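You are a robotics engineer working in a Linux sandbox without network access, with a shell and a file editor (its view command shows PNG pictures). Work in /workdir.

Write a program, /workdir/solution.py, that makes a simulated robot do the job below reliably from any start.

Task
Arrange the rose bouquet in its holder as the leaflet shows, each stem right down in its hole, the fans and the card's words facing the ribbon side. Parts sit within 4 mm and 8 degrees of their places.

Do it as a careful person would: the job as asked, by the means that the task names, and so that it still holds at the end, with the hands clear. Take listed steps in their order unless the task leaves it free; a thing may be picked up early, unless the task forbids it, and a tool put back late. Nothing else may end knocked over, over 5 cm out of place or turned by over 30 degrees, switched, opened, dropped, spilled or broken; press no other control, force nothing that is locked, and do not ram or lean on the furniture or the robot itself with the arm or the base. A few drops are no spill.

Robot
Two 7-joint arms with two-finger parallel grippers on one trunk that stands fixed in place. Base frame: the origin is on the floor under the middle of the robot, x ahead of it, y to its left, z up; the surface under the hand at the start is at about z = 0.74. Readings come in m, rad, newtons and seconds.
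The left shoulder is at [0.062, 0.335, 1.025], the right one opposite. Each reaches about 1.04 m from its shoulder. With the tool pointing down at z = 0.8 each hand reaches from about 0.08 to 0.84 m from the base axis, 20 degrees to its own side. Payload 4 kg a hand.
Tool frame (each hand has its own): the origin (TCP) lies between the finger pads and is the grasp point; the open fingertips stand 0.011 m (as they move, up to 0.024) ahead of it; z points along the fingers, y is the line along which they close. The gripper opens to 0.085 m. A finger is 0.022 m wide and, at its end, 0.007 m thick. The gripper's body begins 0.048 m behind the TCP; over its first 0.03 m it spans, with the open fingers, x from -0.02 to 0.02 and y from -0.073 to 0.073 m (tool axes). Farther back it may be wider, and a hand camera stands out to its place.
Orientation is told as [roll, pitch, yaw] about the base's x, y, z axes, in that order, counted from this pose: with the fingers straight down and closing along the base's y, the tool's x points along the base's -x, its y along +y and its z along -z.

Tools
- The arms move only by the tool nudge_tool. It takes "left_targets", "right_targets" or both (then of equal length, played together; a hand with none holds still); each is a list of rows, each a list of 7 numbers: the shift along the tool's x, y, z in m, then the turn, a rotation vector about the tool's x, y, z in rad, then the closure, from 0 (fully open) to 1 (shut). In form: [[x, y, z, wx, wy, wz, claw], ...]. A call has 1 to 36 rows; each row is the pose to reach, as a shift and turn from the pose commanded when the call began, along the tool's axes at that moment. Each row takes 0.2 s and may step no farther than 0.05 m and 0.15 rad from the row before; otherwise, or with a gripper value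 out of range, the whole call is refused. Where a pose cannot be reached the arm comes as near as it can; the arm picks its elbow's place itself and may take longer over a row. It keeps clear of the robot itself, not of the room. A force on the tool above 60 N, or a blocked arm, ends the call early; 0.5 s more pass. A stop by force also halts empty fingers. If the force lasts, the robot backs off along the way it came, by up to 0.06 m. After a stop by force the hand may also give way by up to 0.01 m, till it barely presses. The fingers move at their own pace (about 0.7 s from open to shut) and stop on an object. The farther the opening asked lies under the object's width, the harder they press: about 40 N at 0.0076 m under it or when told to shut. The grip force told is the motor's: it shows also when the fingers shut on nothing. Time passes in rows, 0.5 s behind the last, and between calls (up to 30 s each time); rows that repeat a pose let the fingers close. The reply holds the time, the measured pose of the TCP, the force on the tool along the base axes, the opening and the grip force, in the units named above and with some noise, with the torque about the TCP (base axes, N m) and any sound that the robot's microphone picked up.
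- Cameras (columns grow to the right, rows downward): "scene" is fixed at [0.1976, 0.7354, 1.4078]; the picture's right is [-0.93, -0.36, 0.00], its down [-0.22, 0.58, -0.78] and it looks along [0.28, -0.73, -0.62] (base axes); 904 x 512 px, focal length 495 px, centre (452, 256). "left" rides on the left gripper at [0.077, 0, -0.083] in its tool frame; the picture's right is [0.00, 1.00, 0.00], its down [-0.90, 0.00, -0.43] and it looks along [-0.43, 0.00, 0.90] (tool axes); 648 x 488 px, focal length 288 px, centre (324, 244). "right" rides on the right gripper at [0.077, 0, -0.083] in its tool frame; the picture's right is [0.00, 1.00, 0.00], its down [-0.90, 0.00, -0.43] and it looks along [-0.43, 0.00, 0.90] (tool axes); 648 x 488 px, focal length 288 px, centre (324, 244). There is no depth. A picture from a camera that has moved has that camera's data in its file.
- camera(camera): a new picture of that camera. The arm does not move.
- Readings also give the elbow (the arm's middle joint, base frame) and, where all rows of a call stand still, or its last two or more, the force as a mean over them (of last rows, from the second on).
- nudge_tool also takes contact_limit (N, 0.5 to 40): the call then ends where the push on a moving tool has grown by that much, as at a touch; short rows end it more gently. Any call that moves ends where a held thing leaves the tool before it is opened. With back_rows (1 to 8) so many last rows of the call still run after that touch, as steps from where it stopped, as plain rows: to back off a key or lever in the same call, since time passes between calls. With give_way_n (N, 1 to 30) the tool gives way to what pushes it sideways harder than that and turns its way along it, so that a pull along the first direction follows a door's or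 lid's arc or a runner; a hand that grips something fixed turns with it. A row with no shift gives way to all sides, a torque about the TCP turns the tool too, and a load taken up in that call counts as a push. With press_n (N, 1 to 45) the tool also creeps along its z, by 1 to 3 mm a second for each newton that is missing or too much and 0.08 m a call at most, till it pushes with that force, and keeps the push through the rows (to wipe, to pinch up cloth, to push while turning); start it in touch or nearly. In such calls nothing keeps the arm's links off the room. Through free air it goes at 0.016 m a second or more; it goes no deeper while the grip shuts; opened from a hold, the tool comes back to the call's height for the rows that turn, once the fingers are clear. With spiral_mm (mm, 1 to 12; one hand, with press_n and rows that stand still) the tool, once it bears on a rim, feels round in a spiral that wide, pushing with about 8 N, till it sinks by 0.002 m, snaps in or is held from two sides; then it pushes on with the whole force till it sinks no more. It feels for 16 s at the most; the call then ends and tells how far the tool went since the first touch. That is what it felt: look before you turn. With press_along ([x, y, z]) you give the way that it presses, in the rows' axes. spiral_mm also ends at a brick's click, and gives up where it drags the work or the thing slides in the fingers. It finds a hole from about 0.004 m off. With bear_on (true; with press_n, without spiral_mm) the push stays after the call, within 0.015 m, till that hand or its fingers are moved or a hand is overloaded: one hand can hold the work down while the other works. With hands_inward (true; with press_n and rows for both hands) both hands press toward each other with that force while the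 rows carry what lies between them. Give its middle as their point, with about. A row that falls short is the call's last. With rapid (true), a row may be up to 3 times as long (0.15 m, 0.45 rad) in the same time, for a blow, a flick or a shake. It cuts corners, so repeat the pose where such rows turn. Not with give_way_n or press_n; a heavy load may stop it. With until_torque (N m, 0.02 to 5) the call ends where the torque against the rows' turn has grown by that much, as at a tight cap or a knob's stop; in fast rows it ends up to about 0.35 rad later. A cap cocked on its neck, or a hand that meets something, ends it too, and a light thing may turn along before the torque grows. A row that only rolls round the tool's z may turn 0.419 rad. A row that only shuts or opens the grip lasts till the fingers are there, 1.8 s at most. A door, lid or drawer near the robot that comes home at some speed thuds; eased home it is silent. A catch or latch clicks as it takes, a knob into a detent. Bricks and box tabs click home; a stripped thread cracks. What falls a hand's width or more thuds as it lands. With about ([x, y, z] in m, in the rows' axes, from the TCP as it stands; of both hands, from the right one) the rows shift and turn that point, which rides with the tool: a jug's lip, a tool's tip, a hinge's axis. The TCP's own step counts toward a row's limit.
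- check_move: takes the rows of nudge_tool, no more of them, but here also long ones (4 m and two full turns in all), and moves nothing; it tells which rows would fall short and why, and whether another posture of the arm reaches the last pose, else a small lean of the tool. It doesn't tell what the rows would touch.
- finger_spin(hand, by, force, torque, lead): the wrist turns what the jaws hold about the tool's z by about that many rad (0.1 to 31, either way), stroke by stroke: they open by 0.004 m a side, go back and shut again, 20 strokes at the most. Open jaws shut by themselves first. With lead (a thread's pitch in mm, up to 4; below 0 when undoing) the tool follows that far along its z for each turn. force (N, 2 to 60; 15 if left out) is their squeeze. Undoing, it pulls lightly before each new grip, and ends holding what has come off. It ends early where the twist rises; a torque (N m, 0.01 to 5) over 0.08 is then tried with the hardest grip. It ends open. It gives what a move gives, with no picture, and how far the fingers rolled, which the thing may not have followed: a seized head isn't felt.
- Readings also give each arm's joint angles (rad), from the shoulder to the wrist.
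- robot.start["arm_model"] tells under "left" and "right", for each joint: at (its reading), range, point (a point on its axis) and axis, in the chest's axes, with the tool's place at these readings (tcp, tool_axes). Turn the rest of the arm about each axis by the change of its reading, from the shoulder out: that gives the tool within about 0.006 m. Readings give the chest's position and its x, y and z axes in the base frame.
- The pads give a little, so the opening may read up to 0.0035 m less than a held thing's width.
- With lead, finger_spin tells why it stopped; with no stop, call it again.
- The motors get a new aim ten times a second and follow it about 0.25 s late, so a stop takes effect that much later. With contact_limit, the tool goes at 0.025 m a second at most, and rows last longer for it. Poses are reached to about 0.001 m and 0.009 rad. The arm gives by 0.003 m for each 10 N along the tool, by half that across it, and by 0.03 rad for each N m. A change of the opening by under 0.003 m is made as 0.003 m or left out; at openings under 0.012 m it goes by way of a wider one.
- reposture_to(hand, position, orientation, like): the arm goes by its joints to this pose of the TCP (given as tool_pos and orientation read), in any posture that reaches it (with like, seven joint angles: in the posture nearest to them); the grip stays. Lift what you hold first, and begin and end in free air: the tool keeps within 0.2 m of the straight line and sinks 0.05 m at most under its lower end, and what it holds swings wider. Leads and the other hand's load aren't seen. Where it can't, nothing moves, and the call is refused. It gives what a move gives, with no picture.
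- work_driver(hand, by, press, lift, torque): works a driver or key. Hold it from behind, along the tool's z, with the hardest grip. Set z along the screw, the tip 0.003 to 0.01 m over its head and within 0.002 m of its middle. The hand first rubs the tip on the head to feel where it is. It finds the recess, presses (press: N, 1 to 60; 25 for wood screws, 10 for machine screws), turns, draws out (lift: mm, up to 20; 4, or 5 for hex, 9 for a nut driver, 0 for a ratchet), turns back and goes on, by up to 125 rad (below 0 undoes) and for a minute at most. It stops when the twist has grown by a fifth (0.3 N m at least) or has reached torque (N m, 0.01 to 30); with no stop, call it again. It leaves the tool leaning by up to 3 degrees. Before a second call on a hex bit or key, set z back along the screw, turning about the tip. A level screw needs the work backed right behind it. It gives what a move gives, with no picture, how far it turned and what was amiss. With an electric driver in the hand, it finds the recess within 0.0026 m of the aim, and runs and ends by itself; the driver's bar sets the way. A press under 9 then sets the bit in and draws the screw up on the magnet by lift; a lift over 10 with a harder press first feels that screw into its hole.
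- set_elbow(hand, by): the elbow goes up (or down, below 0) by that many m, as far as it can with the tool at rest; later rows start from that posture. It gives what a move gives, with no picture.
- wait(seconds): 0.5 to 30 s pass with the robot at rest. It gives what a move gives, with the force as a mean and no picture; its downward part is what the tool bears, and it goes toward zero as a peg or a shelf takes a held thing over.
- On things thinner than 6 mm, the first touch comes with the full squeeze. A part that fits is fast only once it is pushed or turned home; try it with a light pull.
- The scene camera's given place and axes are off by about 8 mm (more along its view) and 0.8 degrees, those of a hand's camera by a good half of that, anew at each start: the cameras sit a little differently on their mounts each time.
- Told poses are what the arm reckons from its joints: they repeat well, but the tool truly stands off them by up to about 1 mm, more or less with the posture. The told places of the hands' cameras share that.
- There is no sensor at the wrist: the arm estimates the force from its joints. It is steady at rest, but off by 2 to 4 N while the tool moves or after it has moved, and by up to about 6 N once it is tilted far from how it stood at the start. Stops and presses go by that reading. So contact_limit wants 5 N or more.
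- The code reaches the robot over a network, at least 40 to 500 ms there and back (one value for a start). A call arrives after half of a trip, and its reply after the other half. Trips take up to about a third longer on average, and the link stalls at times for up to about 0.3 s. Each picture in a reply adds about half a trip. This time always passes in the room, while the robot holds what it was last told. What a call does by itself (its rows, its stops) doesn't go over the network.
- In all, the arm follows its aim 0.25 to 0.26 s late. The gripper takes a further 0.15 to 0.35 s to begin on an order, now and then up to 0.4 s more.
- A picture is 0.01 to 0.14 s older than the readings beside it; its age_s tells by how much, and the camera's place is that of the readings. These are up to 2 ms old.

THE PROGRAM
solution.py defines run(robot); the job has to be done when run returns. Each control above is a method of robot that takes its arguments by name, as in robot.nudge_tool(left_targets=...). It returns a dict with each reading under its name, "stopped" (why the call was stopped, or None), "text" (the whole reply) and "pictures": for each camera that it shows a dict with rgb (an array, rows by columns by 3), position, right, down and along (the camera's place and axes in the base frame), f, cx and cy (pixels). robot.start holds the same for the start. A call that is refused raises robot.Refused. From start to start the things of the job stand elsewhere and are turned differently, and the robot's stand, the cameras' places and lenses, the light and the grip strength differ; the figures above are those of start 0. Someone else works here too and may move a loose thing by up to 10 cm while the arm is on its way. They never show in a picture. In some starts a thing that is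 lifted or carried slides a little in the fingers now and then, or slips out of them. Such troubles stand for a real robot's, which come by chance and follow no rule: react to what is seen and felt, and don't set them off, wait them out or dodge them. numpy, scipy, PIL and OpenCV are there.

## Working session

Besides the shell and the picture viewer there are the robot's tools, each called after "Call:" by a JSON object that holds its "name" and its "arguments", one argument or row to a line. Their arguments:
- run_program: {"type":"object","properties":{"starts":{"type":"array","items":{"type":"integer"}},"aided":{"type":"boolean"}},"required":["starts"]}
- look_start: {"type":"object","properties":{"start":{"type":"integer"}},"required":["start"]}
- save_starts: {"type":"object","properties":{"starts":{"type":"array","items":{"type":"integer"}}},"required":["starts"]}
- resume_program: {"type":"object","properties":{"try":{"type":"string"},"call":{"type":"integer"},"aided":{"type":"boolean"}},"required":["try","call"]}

Start 0 reads:
t: 0.0
left_tool_pos: [0.4529, 0.0792, 1.1128]
left_orientation: [0.0, 0.0, 0.002]
left_wrist_force: [0.0, 0.0, 0.0]
left_moment: [0.0, 0.0, 0.0]
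left_gripper_width: 0.0853
left_grasp_force: 0.1
left_joint angles: [0.37, 0.391, -0.319, 1.176, 0.12, 1.592, 2.477]
left_elbow: [0.2099, 0.278, 1.4149]
right_tool_pos: [0.4426, -0.3158, 1.0489]
right_orientation: [0.0, 0.0, 0.0]
right_wrist_force: [0.0, 0.0, 0.0]
right_moment: [0.0, 0.0, 0.0]
right_gripper_width: 0.0853
right_grasp_force: 0.1
right_joint angles: [2.175, -0.653, 1.487, 1.669, 0.649, 1.543, 2.412]
right_elbow: [0.212, -0.53, 1.363]
chest position: [0.0, 0.0, 1.0247]
chest axes: [[1.0, 0.0004, 0.0], [-0.0004, 1.0, 0.0], [0.0, 0.0, 1.0]]
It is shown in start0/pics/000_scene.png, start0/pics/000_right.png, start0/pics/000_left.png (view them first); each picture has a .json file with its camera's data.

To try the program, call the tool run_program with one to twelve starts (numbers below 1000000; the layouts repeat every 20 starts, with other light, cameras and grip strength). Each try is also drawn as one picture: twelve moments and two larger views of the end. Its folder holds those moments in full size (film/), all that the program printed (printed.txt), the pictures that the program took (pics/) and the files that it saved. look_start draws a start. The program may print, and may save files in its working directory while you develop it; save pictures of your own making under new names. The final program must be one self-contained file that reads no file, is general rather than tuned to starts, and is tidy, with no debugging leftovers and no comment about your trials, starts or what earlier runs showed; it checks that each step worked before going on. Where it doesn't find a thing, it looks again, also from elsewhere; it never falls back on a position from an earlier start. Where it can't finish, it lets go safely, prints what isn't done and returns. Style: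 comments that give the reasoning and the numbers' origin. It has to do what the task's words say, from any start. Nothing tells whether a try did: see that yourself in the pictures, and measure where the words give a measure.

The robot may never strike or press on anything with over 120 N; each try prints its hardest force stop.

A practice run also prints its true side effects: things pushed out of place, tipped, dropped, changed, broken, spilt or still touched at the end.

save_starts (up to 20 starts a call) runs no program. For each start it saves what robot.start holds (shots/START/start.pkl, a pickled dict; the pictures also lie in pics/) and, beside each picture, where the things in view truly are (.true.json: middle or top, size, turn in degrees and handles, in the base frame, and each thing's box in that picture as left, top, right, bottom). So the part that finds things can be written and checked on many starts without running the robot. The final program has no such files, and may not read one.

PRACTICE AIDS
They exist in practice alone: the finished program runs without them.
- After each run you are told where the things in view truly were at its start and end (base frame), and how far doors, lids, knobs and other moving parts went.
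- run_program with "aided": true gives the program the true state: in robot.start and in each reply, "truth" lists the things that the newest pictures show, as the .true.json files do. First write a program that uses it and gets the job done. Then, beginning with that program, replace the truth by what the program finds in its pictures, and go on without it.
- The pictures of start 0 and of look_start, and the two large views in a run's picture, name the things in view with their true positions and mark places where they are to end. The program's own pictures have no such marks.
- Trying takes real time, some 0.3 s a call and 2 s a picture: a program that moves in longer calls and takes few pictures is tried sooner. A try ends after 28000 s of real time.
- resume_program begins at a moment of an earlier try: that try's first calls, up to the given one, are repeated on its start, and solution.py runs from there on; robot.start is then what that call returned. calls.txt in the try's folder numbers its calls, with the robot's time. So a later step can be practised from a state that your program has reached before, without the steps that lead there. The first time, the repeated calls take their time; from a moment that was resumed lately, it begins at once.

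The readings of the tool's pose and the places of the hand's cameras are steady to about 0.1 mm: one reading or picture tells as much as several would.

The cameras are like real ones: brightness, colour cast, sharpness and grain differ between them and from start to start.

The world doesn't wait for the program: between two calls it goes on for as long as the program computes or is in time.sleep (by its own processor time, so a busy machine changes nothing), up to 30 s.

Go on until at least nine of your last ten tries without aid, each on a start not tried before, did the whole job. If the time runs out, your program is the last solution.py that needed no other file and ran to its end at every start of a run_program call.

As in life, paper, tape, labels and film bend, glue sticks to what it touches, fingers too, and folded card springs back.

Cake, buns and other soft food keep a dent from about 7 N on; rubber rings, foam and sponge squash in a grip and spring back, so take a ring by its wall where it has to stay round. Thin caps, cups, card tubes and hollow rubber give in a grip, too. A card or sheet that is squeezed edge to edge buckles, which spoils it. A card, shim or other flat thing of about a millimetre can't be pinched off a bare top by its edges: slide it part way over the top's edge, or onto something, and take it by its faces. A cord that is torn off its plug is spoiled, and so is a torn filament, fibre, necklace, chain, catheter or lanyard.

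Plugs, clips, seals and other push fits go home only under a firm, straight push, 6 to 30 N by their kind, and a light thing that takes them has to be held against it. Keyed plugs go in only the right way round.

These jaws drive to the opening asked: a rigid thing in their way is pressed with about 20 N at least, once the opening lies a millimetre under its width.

```bash
cd /workdir; ls -laR . | head -50; cat start0/pics/*.json; nproc; free -g; python3 -c "import numpy, scipy, cv2, PIL; print(numpy.__version__, scipy.__version__, cv2.__version__, PIL.__version__)"; python3 --version
```

```text
.:
total 16
drwxr-xr-x  4 agent agent 4096 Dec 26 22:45 .
drwxr-xr-x 22 root  root  4096 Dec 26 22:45 ..
drwxr-xr-x  2 agent agent 4096 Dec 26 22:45 pics
drwxr-xr-x  3 agent agent 4096 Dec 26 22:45 start0

./pics:
total 8
drwxr-xr-x 2 agent agent 4096 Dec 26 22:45 .
drwxr-xr-x 4 agent agent 4096 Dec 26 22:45 ..

./start0:
total 12
drwxr-xr-x 3 agent agent 4096 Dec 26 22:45 .
drwxr-xr-x 4 agent agent 4096 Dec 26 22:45 ..
drwxr-xr-x 2 agent agent 4096 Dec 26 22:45 pics

./start0/pics:
total 1708
drwxr-xr-x 2 agent agent   4096 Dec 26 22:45 .
drwxr-xr-x 3 agent agent   4096 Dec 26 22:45 ..
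-rw-r--r-- 1 agent agent    196 Jan  1  1970 000_left.json
-rw-r--r-- 1 agent agent 478146 Jan  1  1970 000_left.png
-rw-r--r-- 1 agent agent    196 Jan  1  1970 000_right.json
-rw-r--r-- 1 agent agent 521635 Jan  1  1970 000_right.png
-rw-r--r-- 1 agent agent    198 Jan  1  1970 000_scene.json
-rw-r--r-- 1 agent agent 724630 Jan  1  1970 000_scene.png
{"position": [0.3763, 0.0785, 1.1951], "right": [-0.002, 1.0, -0.0019], "down": [0.9024, 0.0026, 0.4311], "along": [0.4311, -0.0009, -0.9024], "f": 288.1, "cx": 324.0, "cy": 244.0, "age_s": 0.017}{"position": [0.3658, -0.3164, 1.1318], "right": [-0.0007, 1.0, -0.001], "down": [0.9021, 0.001, 0.4316], "along": [0.4316, -0.0006, -0.9021], "f": 288.1, "cx": 324.0, "cy": 244.0, "age_s": 0.039}{"position": [0.1976, 0.7354, 1.4078], "right": [-0.9345, -0.3561, 0.0], "down": [-0.2212, 0.5806, -0.7835], "along": [0.279, -0.7322, -0.6213], "f": 495.3, "cx": 452.0, "cy": 256.0, "age_s": 0.032}2
               total        used        free      shared  buff/cache   available
Mem:               3           0           3           0           0           3
Swap:              0           0           0
2.3.5 1.16.1 4.12.0 12.3.0
Python 3.13.15
```

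View /workdir/start0/pics/000_scene.png

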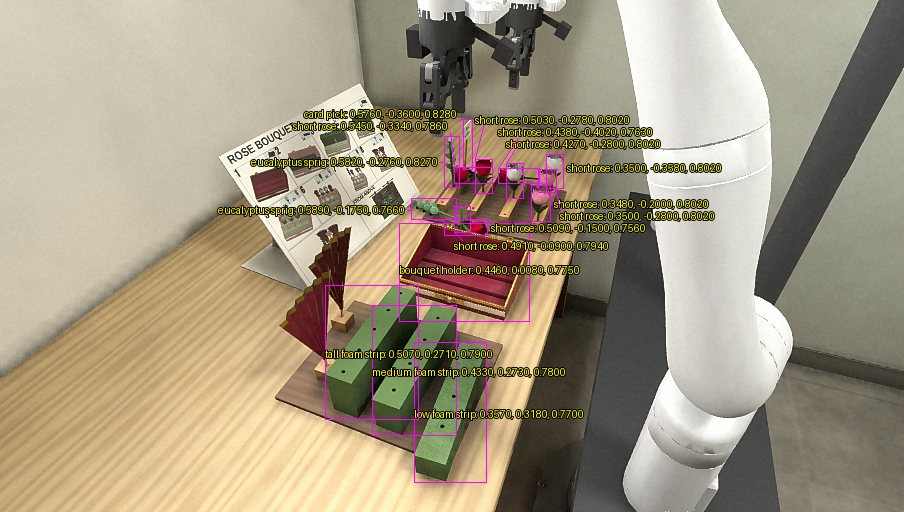

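View /workdir/start0/pics/000_right.png

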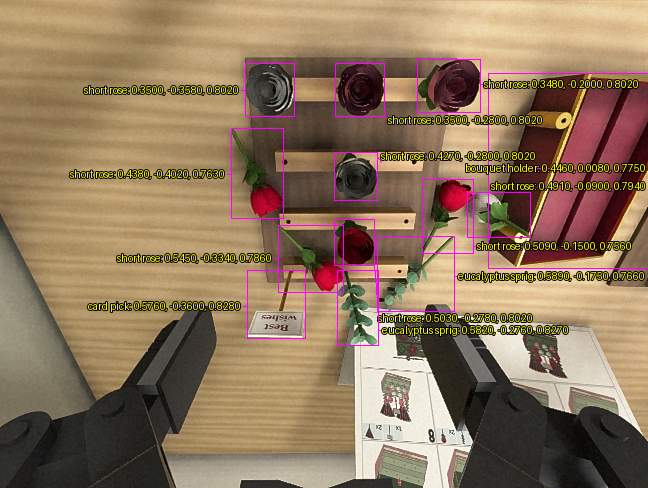

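View /workdir/start0/pics/000_left.png

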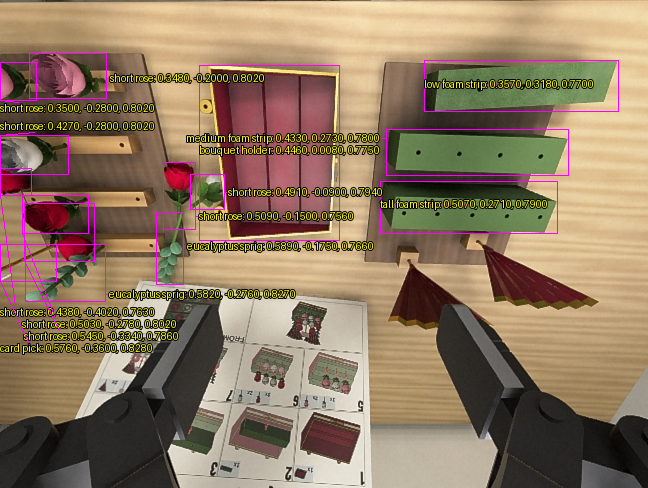

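Call:
{"name": "save_starts", "arguments": {
  "starts": [0,1,2,3,4,5,6,7,8,9,10,11,12,13,14,15,16,17,18,19]
}}

```text
shots/0: start.pkl, pics/000_scene.true.json, pics/000_right.true.json, pics/000_left.true.json
shots/1: start.pkl, pics/000_scene.true.json, pics/000_right.true.json, pics/000_left.true.json
shots/2: start.pkl, pics/000_scene.true.json, pics/000_right.true.json, pics/000_left.true.json
shots/3: start.pkl, pics/000_scene.true.json, pics/000_right.true.json, pics/000_left.true.json
shots/4: start.pkl, pics/000_scene.true.json, pics/000_right.true.json, pics/000_left.true.json
shots/5: start.pkl, pics/000_scene.true.json, pics/000_right.true.json, pics/000_left.true.json
shots/6: start.pkl, pics/000_scene.true.json, pics/000_right.true.json, pics/000_left.true.json
shots/7: start.pkl, pics/000_scene.true.json, pics/000_right.true.json, pics/000_left.true.json
shots/8: start.pkl, pics/000_scene.true.json, pics/000_right.true.json, pics/000_left.true.json
shots/9: start.pkl, pics/000_scene.true.json, pics/000_right.true.json, pics/000_left.true.json
shots/10: start.pkl, pics/000_scene.true.json, pics/000_right.true.json, pics/000_left.true.json
shots/11: start.pkl, pics/000_scene.true.json, pics/000_right.true.json, pics/000_left.true.json
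shots/12: start.pkl, pics/000_scene.true.json, pics/000_right.true.json, pics/000_left.true.json
shots/13: start.pkl, pics/000_scene.true.json, pics/000_right.true.json, pics/000_left.true.json
shots/14: start.pkl, pics/000_scene.true.json, pics/000_right.true.json, pics/000_left.true.json
shots/15: start.pkl, pics/000_scene.true.json, pics/000_right.true.json, pics/000_left.true.json
shots/16: start.pkl, pics/000_scene.true.json, pics/000_right.true.json, pics/000_left.true.json
shots/17: start.pkl, pics/000_scene.true.json, pics/000_right.true.json, pics/000_left.true.json
shots/18: start.pkl, pics/000_scene.true.json, pics/000_right.true.json, pics/000_left.true.json
shots/19: start.pkl, pics/000_scene.true.json, pics/000_right.true.json, pics/000_left.true.json
```

Call:
{"name": "look_start", "arguments": {
  "start": 1
}}

```text
t: 0.0
left_tool_pos: [0.4598, 0.0021, 1.1525]
left_orientation: [-0.002, -0.002, 0.0]
left_wrist_force: [0.0, 0.0, 0.0]
left_moment: [0.0, 0.0, 0.0]
left_gripper_width: 0.0853
left_grasp_force: 0.1
left_joint angles: [0.623, 0.531, -0.138, 0.806, 0.072, 1.805, 2.416]
left_elbow: [0.2359, 0.2101, 1.388]
right_tool_pos: [0.4403, -0.4461, 1.0756]
right_orientation: [-0.002, 0.0, 0.002]
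right_wrist_force: [0.0, 0.0, 0.0]
right_moment: [0.0, 0.0, 0.0]
right_gripper_width: 0.0853
right_grasp_force: 0.0
right_joint angles: [0.445, 0.279, 0.995, 1.55, -0.236, 1.438, -2.578]
right_elbow: [0.1728, -0.285, 1.428]
chest position: [0.0, -0.0001, 1.0246]
chest axes: [[1.0, 0.0, 0.0], [0.0, 1.0, 0.0], [0.0, 0.0, 1.0]]
pictures: runs/002_start1/pics/000_scene.png, runs/002_start1/pics/000_right.png, runs/002_start1/pics/000_left.png
```

```bash
cd /workdir; ls -R shots/0 runs; cat shots/0/pics/000_scene.true.json; echo; cat shots/0/pics/000_left.true.json; echo; python3 -c "
import pickle
d=pickle.load(open('shots/0/start.pkl','rb'))
for k,v in d.items():
    if k=='pictures':
        for c,p in v.items(): print(c,{a:(b if a!='rgb' else b.shape) for a,b in p.items()})
    else: print(k,repr(v))
"
```

```text
runs:
002_start1

runs/002_start1:
pics

runs/002_start1/pics:
000_left.json
000_left.png
000_right.json
000_right.png
000_scene.json
000_scene.png

shots/0:
pics
start.pkl

shots/0/pics:
000_left.json
000_left.png
000_left.true.json
000_right.json
000_right.png
000_right.true.json
000_scene.json
000_scene.png
000_scene.true.json
{"time_s": 0.0, "things": [{"name": "bouquet holder", "centre": [0.446, 0.008, 0.775], "size": [0.217, 0.166, 0.07], "yaw": 178.0, "tilt": 0, "foot_top_z": [0.74, 0.81], "box": [399, 223, 529, 321]}, {"name": "low foam strip", "centre": [0.357, 0.318, 0.77], "size": [0.208, 0.044, 0.044], "yaw": 93.0, "tilt": 0, "foot_top_z": [0.748, 0.792], "box": [414, 342, 486, 482]}, {"name": "medium foam strip", "centre": [0.433, 0.273, 0.78], "size": [0.208, 0.044, 0.064], "yaw": -92.0, "tilt": 0, "foot_top_z": [0.748, 0.812], "box": [372, 305, 456, 435]}, {"name": "tall foam strip", "centre": [0.507, 0.271, 0.79], "size": [0.208, 0.044, 0.084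], "yaw": -92.0, "tilt": 0, "foot_top_z": [0.748, 0.832], "box": [325, 285, 418, 419]}, {"name": "short rose", "centre": [0.348, -0.2, 0.802], "size": [0.042, 0.041, 0.108], "yaw": -90.0, "tilt": 2, "foot_top_z": [0.747, 0.857], "box": [531, 185, 550, 221]}, {"name": "short rose", "centre": [0.35, -0.28, 0.802], "size": [0.042, 0.041, 0.108], "yaw": -90.0, "tilt": 2, "foot_top_z": [0.747, 0.857], "box": [538, 169, 556, 192]}, {"name": "short rose", "centre": [0.35, -0.358, 0.802], "size": [0.042, 0.041, 0.108], "yaw": -90.0, "tilt": 2, "foot_top_z": [0.747, 0.857], "box": [546, 154, 563, 188]}, {"name": "short rose", "centre": [0.491, -0.09, 0.794], "size": [0.042, 0.041, 0.108], "yaw": -10.0, "tilt": 180, "foot_top_z": [0.74, 0.848], "box": [454, 206, 470, 232]}, {"name": "short rose", "centre": [0.427, -0.28, 0.802], "size": [0.042, 0.041, 0.108], "yaw": -90.0, "tilt": 2, "foot_top_z": [0.747, 0.857], "box": [506, 163, 523, 198]}, {"name": "short rose", "centre": [0.438, -0.402, 0.763], "size": [0.042, 0.041, 0.108], "yaw": 116.0, "tilt": 83, "foot_top_z": [0.729, 0.797], "box": [498, 168, 539, 183]}, {"name": "short rose", "centre": [0.509, -0.15, 0.756], "size": [0.042, 0.041, 0.108], "yaw": -45.0, "tilt": 84, "foot_top_z": [0.728, 0.784], "box": [444, 219, 487, 235]}, {"name": "short rose", "centre": [0.503, -0.278, 0.802], "size": [0.042, 0.041, 0.108], "yaw": -90.0, "tilt": 2, "foot_top_z": [0.747, 0.857], "box": [475, 159, 492, 193]}, {"name": "short rose", "centre": [0.545, -0.334, 0.786], "size": [0.042, 0.041, 0.108], "yaw": 94.0, "tilt": 79, "foot_top_z": [0.751, 0.821], "box": [454, 167, 492, 183]}, {"name": "eucalyptus sprig", "centre": [0.589, -0.175, 0.766], "size": [0.038, 0.036, 0.158], "yaw": 55.0, "tilt": 101, "foot_top_z": [0.726, 0.805], "box": [411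, 198, 456, 219]}, {"name": "eucalyptus sprig", "centre": [0.582, -0.276, 0.827], "size": [0.038, 0.036, 0.158], "yaw": -92.0, "tilt": 5, "foot_top_z": [0.746, 0.907], "box": [444, 136, 459, 187]}, {"name": "card pick", "centre": [0.576, -0.36, 0.828], "size": [0.056, 0.005, 0.16], "yaw": -90.0, "tilt": 3, "foot_top_z": [0.747, 0.909], "box": [463, 119, 472, 169]}]}
{"time_s": 0.0, "things": [{"name": "bouquet holder", "centre": [0.446, 0.008, 0.775], "size": [0.217, 0.166, 0.07], "yaw": 178.0, "tilt": 0, "foot_top_z": [0.74, 0.81], "box": [199, 65, 339, 240]}, {"name": "low foam strip", "centre": [0.357, 0.318, 0.77], "size": [0.208, 0.044, 0.044], "yaw": 93.0, "tilt": 0, "foot_top_z": [0.748, 0.792], "box": [424, 60, 618, 111]}, {"name": "medium foam strip", "centre": [0.433, 0.273, 0.78], "size": [0.208, 0.044, 0.064], "yaw": -92.0, "tilt": 0, "foot_top_z": [0.748, 0.812], "box": [386, 129, 568, 175]}, {"name": "tall foam strip", "centre": [0.507, 0.271, 0.79], "size": [0.208, 0.044, 0.084], "yaw": -92.0, "tilt": 0, "foot_top_z": [0.748, 0.832], "box": [380, 181, 557, 233]}, {"name": "short rose", "centre": [0.348, -0.2, 0.802], "size": [0.042, 0.041, 0.108], "yaw": -90.0, "tilt": 2, "foot_top_z": [0.747, 0.857], "box": [29, 53, 106, 98]}, {"name": "short rose", "centre": [0.35, -0.28, 0.802], "size": [0.042, 0.041, 0.108], "yaw": -90.0, "tilt": 2, "foot_top_z": [0.747, 0.857], "box": [0, 62, 36, 100]}, {"name": "short rose", "centre": [0.35, -0.358, 0.802], "size": [0.042, 0.041, 0.108], "yaw": -90.0, "tilt": 2, "foot_top_z": [0.747, 0.857]}, {"name": "short rose", "centre": [0.491, -0.09, 0.794], "size": [0.042, 0.041, 0.108], "yaw": -10.0, "tilt": 180, "foot_top_z": [0.74, 0.848], "box": [190, 174, 224, 209]}, {"name": "short rose", "centre": [0.427, -0.28, 0.802],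 "size": [0.042, 0.041, 0.108], "yaw": -90.0, "tilt": 2, "foot_top_z": [0.747, 0.857], "box": [0, 135, 68, 174]}, {"name": "short rose", "centre": [0.438, -0.402, 0.763], "size": [0.042, 0.041, 0.108], "yaw": 116.0, "tilt": 83, "foot_top_z": [0.729, 0.797], "box": [0, 168, 31, 195]}, {"name": "short rose", "centre": [0.509, -0.15, 0.756], "size": [0.042, 0.041, 0.108], "yaw": -45.0, "tilt": 84, "foot_top_z": [0.728, 0.784], "box": [163, 162, 195, 229]}, {"name": "short rose", "centre": [0.503, -0.278, 0.802], "size": [0.042, 0.041, 0.108], "yaw": -90.0, "tilt": 2, "foot_top_z": [0.747, 0.857], "box": [22, 195, 88, 233]}, {"name": "short rose", "centre": [0.545, -0.334, 0.786], "size": [0.042, 0.041, 0.108], "yaw": 94.0, "tilt": 79, "foot_top_z": [0.751, 0.821], "box": [24, 203, 94, 261]}, {"name": "eucalyptus sprig", "centre": [0.589, -0.175, 0.766], "size": [0.038, 0.036, 0.158], "yaw": 55.0, "tilt": 101, "foot_top_z": [0.726, 0.805], "box": [156, 212, 183, 284]}, {"name": "eucalyptus sprig", "centre": [0.582, -0.276, 0.827], "size": [0.038, 0.036, 0.158], "yaw": -92.0, "tilt": 5, "foot_top_z": [0.746, 0.907], "box": [25, 244, 105, 301]}, {"name": "card pick", "centre": [0.576, -0.36, 0.828], "size": [0.056, 0.005, 0.16], "yaw": -90.0, "tilt": 3, "foot_top_z": [0.747, 0.909], "box": [0, 244, 56, 281]}]}
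stopped None
text 't: 0.0\nleft_tool_pos: [0.4529, 0.0792, 1.1128]\nleft_orientation: [0.0, 0.0, 0.002]\nleft_wrist_force: [0.0, 0.0, 0.0]\nleft_moment: [0.0, 0.0, 0.0]\nleft_gripper_width: 0.0853\nleft_grasp_force: 0.1\nleft_joint angles: [0.37, 0.391, -0.319, 1.176, 0.12, 1.592, 2.477]\nleft_elbow: [0.2099, 0.278, 1.4149]\nright_tool_pos: [0.4426, -0.3158, 1.0489]\nright_orientation: [0.0, 0.0, 0.0]\nright_wrist_force: [0.0, 0.0, 0.0]\nright_moment: [0.0, 0.0, 0.0]\nright_gripper_width: 0.0853\nright_grasp_force: 0.1\nright_joint angles: [2.175, -0.653, 1.487, 1.669, 0.649, 1.543, 2.412]\nright_elbow: [0.212, -0.53, 1.363]\nchest position: [0.0, 0.0, 1.0247]\nchest axes: [[1.0, 0.0004, 0.0], [-0.0004, 1.0, 0.0], [0.0, 0.0, 1.0]]'
t 0.0
left_tool_pos [0.4529, 0.0792, 1.1128]
left_orientation [0.0, 0.0, 0.002]
left_wrist_force [0.0, 0.0, 0.0]
left_moment [0.0, 0.0, 0.0]
left_gripper_width 0.0853
left_grasp_force 0.1
left_joint angles [0.37, 0.391, -0.319, 1.176, 0.12, 1.592, 2.477]
left_elbow [0.2099, 0.278, 1.4149]
right_tool_pos [0.4426, -0.3158, 1.0489]
right_orientation [0.0, 0.0, 0.0]
right_wrist_force [0.0, 0.0, 0.0]
right_moment [0.0, 0.0, 0.0]
right_gripper_width 0.0853
right_grasp_force 0.1
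right_joint angles [2.175, -0.653, 1.487, 1.669, 0.649, 1.543, 2.412]
right_elbow [0.212, -0.53, 1.363]
chest position [0.0, 0.0, 1.0247]
chest axes [[1.0, 0.0004, 0.0], [-0.0004, 1.0, 0.0], [0.0, 0.0, 1.0]]
scene {'position': array([0.1976, 0.7354, 1.4078]), 'right': array([-0.9345, -0.3561,  0.    ]), 'down': array([-0.2212,  0.5806, -0.7835]), 'along': array([ 0.279 , -0.7322, -0.6213]), 'f': 495.3, 'cx': 452.0, 'cy': 256.0, 'age_s': 0.032, 'rgb': (512, 904, 3)}
right {'position': array([ 0.3658, -0.3164,  1.1318]), 'right': array([-7.e-04,  1.e+00, -1.e-03]), 'down': array([0.9021, 0.001 , 0.4316]), 'along': array([ 4.316e-01, -6.000e-04, -9.021e-01]), 'f': 288.1, 'cx': 324.0, 'cy': 244.0, 'age_s': 0.039, 'rgb': (488, 648, 3)}
left {'position': array([0.3763, 0.0785, 1.1951]), 'right': array([-0.002 ,  1.    , -0.0019]), 'down': array([0.9024, 0.0026, 0.4311]), 'along': array([ 4.311e-01, -9.000e-04, -9.024e-01]), 'f': 288.1, 'cx': 324.0, 'cy': 244.0, 'age_s': 0.017, 'rgb': (488, 648, 3)}
arm_model {'left': {'at': [0.37088, 0.39078, -0.31887, 1.17583, 0.11973, 1.59209, 2.47645], 'range': [[-3.05433, 3.05433], [-2.19911, 2.19911], [-3.05433, 3.05433], [0.03491, 2.53073], [-3.05433, 3.05433], [-2.04204, 2.04204], [-3.05433, 3.05433]], 'point': [[0.06, 0.33, -0.1284], [0.0619, 0.335, 0.0], [0.1389, 0.3119, 0.1945], [0.2097, 0.2779, 0.3898], [0.3698, 0.1445, 0.3951], [0.4531, 0.079, 0.3975], [0.4531, 0.0788, 0.23]], 'axis': [[0.0, 0.0, -1.0], [0.3624, 0.932, 0.0], [0.355, -0.138, 0.9246], [0.6142, 0.7801, -0.1194], [0.7871, -0.6164, 0.0219], [0.6166, 0.7873, 0.0001], [0.0005, -0.0003, -1.0]], 'slides': [False, False, False, False, False, False, False], 'tcp': [0.4532, 0.0788, 0.088], 'tool_axes': [[-1.0, -0.0008, -0.0005], [-0.0008, 1.0, -0.0003], [0.0005, -0.0003, -1.0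]]}, 'right': {'at': [2.17468, -0.65206, 1.48754, 1.66836, 0.64996, 1.54252, 2.41187], 'range': [[-3.05433, 3.05433], [-2.19911, 2.19911], [-3.05433, 3.05433], [0.03491, 2.53073], [-3.05433, 3.05433], [-2.04204, 2.04204], [-3.05433, 3.05433]], 'point': [[0.06, -0.33, -0.1284], [0.0644, -0.3269, 0.0], [0.1422, -0.4284, 0.1672], [0.2114, -0.5296, 0.3383], [0.3634, -0.387, 0.3365], [0.4423, -0.3163, 0.3336], [0.4423, -0.3161, 0.1661]], 'axis': [[0.0, 0.0, 1.0], [-0.8231, -0.5679, 0.0], [-0.3446, 0.4995, -0.7948], [-0.5182, 0.6048, 0.6047], [-0.7454, -0.666, 0.0273], [-0.6663, 0.7457, -0.0002], [-0.0008, -0.0005, 1.0]], 'slides': [False, False, False, False, False, False, False], 'tcp': [0.4424, -0.316, 0.0241], 'tool_axes': [[-1.0, 0.0005, -0.0008], [0.0005, 1.0, 0.0005], [0.0008, 0.0005, -1.0]]}}
```

View /workdir/runs/002_start1/pics/000_scene.png

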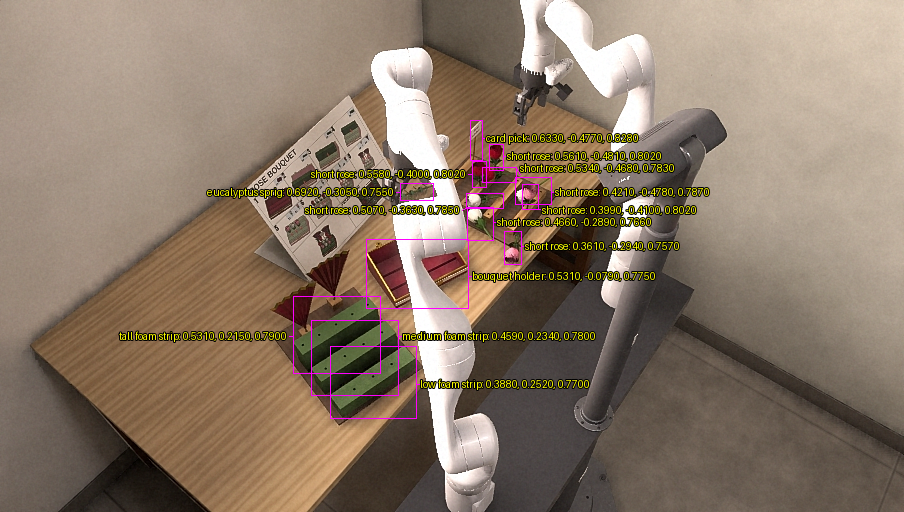

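```bash
cd /workdir; mkdir -p tmp; cat > mont.py <<'E'
import sys,cv2,numpy as np
def mont(files,out,cols,scale=1):
    ims=[cv2.imread(f) if isinstance(f,str) else f for f in files]
    ims=[cv2.resize(i,None,fx=scale,fy=scale,interpolation=cv2.INTER_AREA if scale<1 else cv2.INTER_CUBIC) for i in ims]
    h=max(i.shape[0] for i in ims);w=max(i.shape[1] for i in ims)
    rows=(len(ims)+cols-1)//cols
    M=np.zeros((rows*h,cols*w,3),np.uint8)
    for k,i in enumerate(ims):
        M[(k//cols)*h:(k//cols)*h+i.shape[0],(k%cols)*w:(k%cols)*w+i.shape[1]]=i
    cv2.imwrite(out,M)
if __name__=='__main__':
    mont(sys.argv[4:],sys.argv[1],int(sys.argv[2]),float(sys.argv[3]))
E
python3 mont.py tmp/r0.png 3 1 shots/{0,1,2,3,4,5}/pics/000_right.png
python3 mont.py tmp/l0.png 3 1 shots/{0,1,2,3,4,5}/pics/000_left.png
python3 - <<'E'
import json,glob
for s in range(20):
    T={}
    for c in ['scene','left','right']:
        for t in json.load(open(f'shots/{s}/pics/000_{c}.true.json'))['things']:
            T[(t['name'],tuple(t['centre']))]=t
    print('== start',s)
    for k,t in T.items():
        print('  ',t['name'],t['centre'],t['size'] if s==0 or t['name'] not in('short rose','eucalyptus sprig') and s<3 else '',t['yaw'],t['tilt'], {a:b for a,b in t.items() if a not in('name','centre','size','yaw','tilt','foot_top_z','box')} or '') if s<4 else None
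    print('  ', {n:sum(1 for k in T if k[0]==n) for n in set(k[0] for k in T)})
E
```

```text
== start 0
   bouquet holder [0.446, 0.008, 0.775] [0.217, 0.166, 0.07] 178.0 0 
   low foam strip [0.357, 0.318, 0.77] [0.208, 0.044, 0.044] 93.0 0 
   medium foam strip [0.433, 0.273, 0.78] [0.208, 0.044, 0.064] -92.0 0 
   tall foam strip [0.507, 0.271, 0.79] [0.208, 0.044, 0.084] -92.0 0 
   short rose [0.348, -0.2, 0.802] [0.042, 0.041, 0.108] -90.0 2 
   short rose [0.35, -0.28, 0.802] [0.042, 0.041, 0.108] -90.0 2 
   short rose [0.35, -0.358, 0.802] [0.042, 0.041, 0.108] -90.0 2 
   short rose [0.491, -0.09, 0.794] [0.042, 0.041, 0.108] -10.0 180 
   short rose [0.427, -0.28, 0.802] [0.042, 0.041, 0.108] -90.0 2 
   short rose [0.438, -0.402, 0.763] [0.042, 0.041, 0.108] 116.0 83 
   short rose [0.509, -0.15, 0.756] [0.042, 0.041, 0.108] -45.0 84 
   short rose [0.503, -0.278, 0.802] [0.042, 0.041, 0.108] -90.0 2 
   short rose [0.545, -0.334, 0.786] [0.042, 0.041, 0.108] 94.0 79 
   eucalyptus sprig [0.589, -0.175, 0.766] [0.038, 0.036, 0.158] 55.0 101 
   eucalyptus sprig [0.582, -0.276, 0.827] [0.038, 0.036, 0.158] -92.0 5 
   card pick [0.576, -0.36, 0.828] [0.056, 0.005, 0.16] -90.0 3 
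   {'tall foam strip': 1, 'low foam strip': 1, 'card pick': 1, 'short rose': 9, 'bouquet holder': 1, 'eucalyptus sprig': 2, 'medium foam strip': 1}
== start 1
   bouquet holder [0.531, -0.079, 0.775] [0.217, 0.166, 0.07] -110.0 0 
   low foam strip [0.388, 0.252, 0.77] [0.208, 0.044, 0.044] -104.0 0 
   medium foam strip [0.459, 0.234, 0.78] [0.208, 0.044, 0.064] -104.0 0 
   tall foam strip [0.531, 0.215, 0.79] [0.208, 0.044, 0.084] -104.0 0 
   short rose [0.361, -0.294, 0.757]  -156.0 86 
   short rose [0.399, -0.41, 0.802]  -87.0 2 
   short rose [0.421, -0.478, 0.787]  126.0 111 
   short rose [0.466, -0.289, 0.766]  67.0 87 
   short rose [0.507, -0.363, 0.785]  6.0 80 
   short rose [0.534, -0.468, 0.783]  -52.0 74 
   short rose [0.576, -0.232, 0.758]  -35.0 88 
   short rose [0.558, -0.4, 0.802]  -85.0 5 
   short rose [0.561, -0.481, 0.802]  -87.0 3 
   eucalyptus sprig [0.623, -0.255, 0.755]  92.0 92 
   eucalyptus sprig [0.692, -0.305, 0.755]  -27.0 92 
   card pick [0.633, -0.477, 0.828] [0.056, 0.005, 0.16] -87.0 2 
   {'tall foam strip': 1, 'low foam strip': 1, 'card pick': 1, 'short rose': 9, 'bouquet holder': 1, 'eucalyptus sprig': 2, 'medium foam strip': 1}
== start 2
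   bouquet holder [0.459, -0.029, 0.775] [0.217, 0.166, 0.07] 116.0 0 
   low foam strip [0.351, 0.248, 0.77] [0.208, 0.044, 0.044] -87.0 0 
   medium foam strip [0.425, 0.252, 0.78] [0.208, 0.044, 0.064] -87.0 0 
   tall foam strip [0.499, 0.256, 0.79] [0.208, 0.044, 0.084] -87.0 0 
   short rose [0.318, -0.223, 0.768]  -177.0 98 
   short rose [0.35, -0.33, 0.802]  -90.0 2 
   short rose [0.35, -0.408, 0.802]  -90.0 2 
   short rose [0.425, -0.206, 0.756]  -132.0 84 
   short rose [0.423, -0.33, 0.802]  -90.0 2 
   short rose [0.423, -0.408, 0.802]  -90.0 2 
   short rose [0.492, -0.163, 0.756]  -83.0 85 
   short rose [0.503, -0.331, 0.802]  -90.0 2 
   short rose [0.531, -0.507, 0.755]  -82.0 83 
   eucalyptus sprig [0.625, -0.207, 0.755]  -173.0 88 
   eucalyptus sprig [0.596, -0.289, 0.779]  -58.0 113 
   card pick [0.576, -0.408, 0.828] [0.056, 0.005, 0.16] -90.0 2 
   {'tall foam strip': 1, 'low foam strip': 1, 'card pick': 1, 'short rose': 9, 'bouquet holder': 1, 'eucalyptus sprig': 2, 'medium foam strip': 1}
== start 3
   bouquet holder [0.544, -0.001, 0.775]  -175.0 0 
   low foam strip [0.446, 0.253, 0.77]  -87.0 0 
   medium foam strip [0.52, 0.256, 0.78]  -87.0 0 
   tall foam strip [0.594, 0.26, 0.79]  -87.0 0 
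   short rose [0.412, -0.189, 0.756]  -45.0 84 
   short rose [0.45, -0.28, 0.802]  -90.0 2 
   short rose [0.53, -0.481, 0.755]  -31.0 83 
   short rose [0.489, -0.21, 0.768]  159.0 89 
   short rose [0.527, -0.28, 0.802]  -90.0 2 
   short rose [0.527, -0.358, 0.802]  -90.0 2 
   short rose [0.62, -0.173, 0.763]  97.0 83 
   short rose [0.604, -0.281, 0.802]  -90.0 2 
   short rose [0.642, -0.399, 0.763]  -180.0 83 
   eucalyptus sprig [0.726, -0.133, 0.755]  8.0 92 
   eucalyptus sprig [0.731, -0.356, 0.755]  19.0 92 
   card pick [0.676, -0.359, 0.828]  -90.0 2 
   {'tall foam strip': 1, 'low foam strip': 1, 'card pick': 1, 'short rose': 9, 'bouquet holder': 1, 'eucalyptus sprig': 2, 'medium foam strip': 1}
== start 4
   {'tall foam strip': 1, 'low foam strip': 1, 'card pick': 1, 'short rose': 9, 'bouquet holder': 1, 'eucalyptus sprig': 2, 'medium foam strip': 1}
== start 5
   {'tall foam strip': 1, 'low foam strip': 1, 'card pick': 1, 'short rose': 9, 'bouquet holder': 1, 'eucalyptus sprig': 2, 'medium foam strip': 1}
== start 6
   {'tall foam strip': 1, 'low foam strip': 1, 'card pick': 1, 'short rose': 9, 'bouquet holder': 1, 'eucalyptus sprig': 2, 'medium foam strip': 1}
== start 7
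   {'tall foam strip': 1, 'low foam strip': 1, 'card pick': 1, 'short rose': 9, 'bouquet holder': 1, 'eucalyptus sprig': 2, 'medium foam strip': 1}
== start 8
   {'tall foam strip': 1, 'low foam strip': 1, 'card pick': 1, 'short rose': 9, 'bouquet holder': 1, 'eucalyptus sprig': 2, 'medium foam strip': 1}
== start 9
   {'tall foam strip': 1, 'low foam strip': 1, 'card pick': 1, 'short rose': 9, 'bouquet holder': 1, 'eucalyptus sprig': 2, 'medium foam strip': 1}
== start 10
   {'tall foam strip': 1, 'low foam strip': 1, 'card pick': 1, 'short rose': 9, 'bouquet holder': 1, 'eucalyptus sprig': 2, 'medium foam strip': 1}
== start 11
   {'tall foam strip': 1, 'low foam strip': 1, 'card pick': 1, 'short rose': 9, 'bouquet holder': 1, 'eucalyptus sprig': 2, 'medium foam strip': 1}
== start 12
   {'tall foam strip': 1, 'low foam strip': 1, 'card pick': 1, 'short rose': 9, 'bouquet holder': 1, 'eucalyptus sprig': 2, 'medium foam strip': 1}
== start 13
   {'tall foam strip': 1, 'low foam strip': 1, 'card pick': 1, 'short rose': 9, 'bouquet holder': 1, 'eucalyptus sprig': 2, 'medium foam strip': 1}
== start 14
   {'tall foam strip': 1, 'low foam strip': 1, 'card pick': 1, 'short rose': 9, 'bouquet holder': 1, 'eucalyptus sprig': 2, 'medium foam strip': 1}
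== start 15
   {'tall foam strip': 1, 'low foam strip': 1, 'card pick': 1, 'short rose': 9, 'bouquet holder': 1, 'eucalyptus sprig': 2, 'medium foam strip': 1}
== start 16
   {'tall foam strip': 1, 'low foam strip': 1, 'card pick': 1, 'short rose': 9, 'bouquet holder': 1, 'eucalyptus sprig': 2, 'medium foam strip': 1}
== start 17
   {'tall foam strip': 1, 'low foam strip': 1, 'card pick': 1, 'short rose': 9, 'bouquet holder': 1, 'eucalyptus sprig': 2, 'medium foam strip': 1}
== start 18
   {'tall foam strip': 1, 'low foam strip': 1, 'card pick': 1, 'short rose': 9, 'bouquet holder': 1, 'eucalyptus sprig': 2, 'medium foam strip': 1}
== start 19
   {'tall foam strip': 1, 'low foam strip': 1, 'card pick': 1, 'short rose': 9, 'bouquet holder': 1, 'eucalyptus sprig': 2, 'medium foam strip': 1}
```

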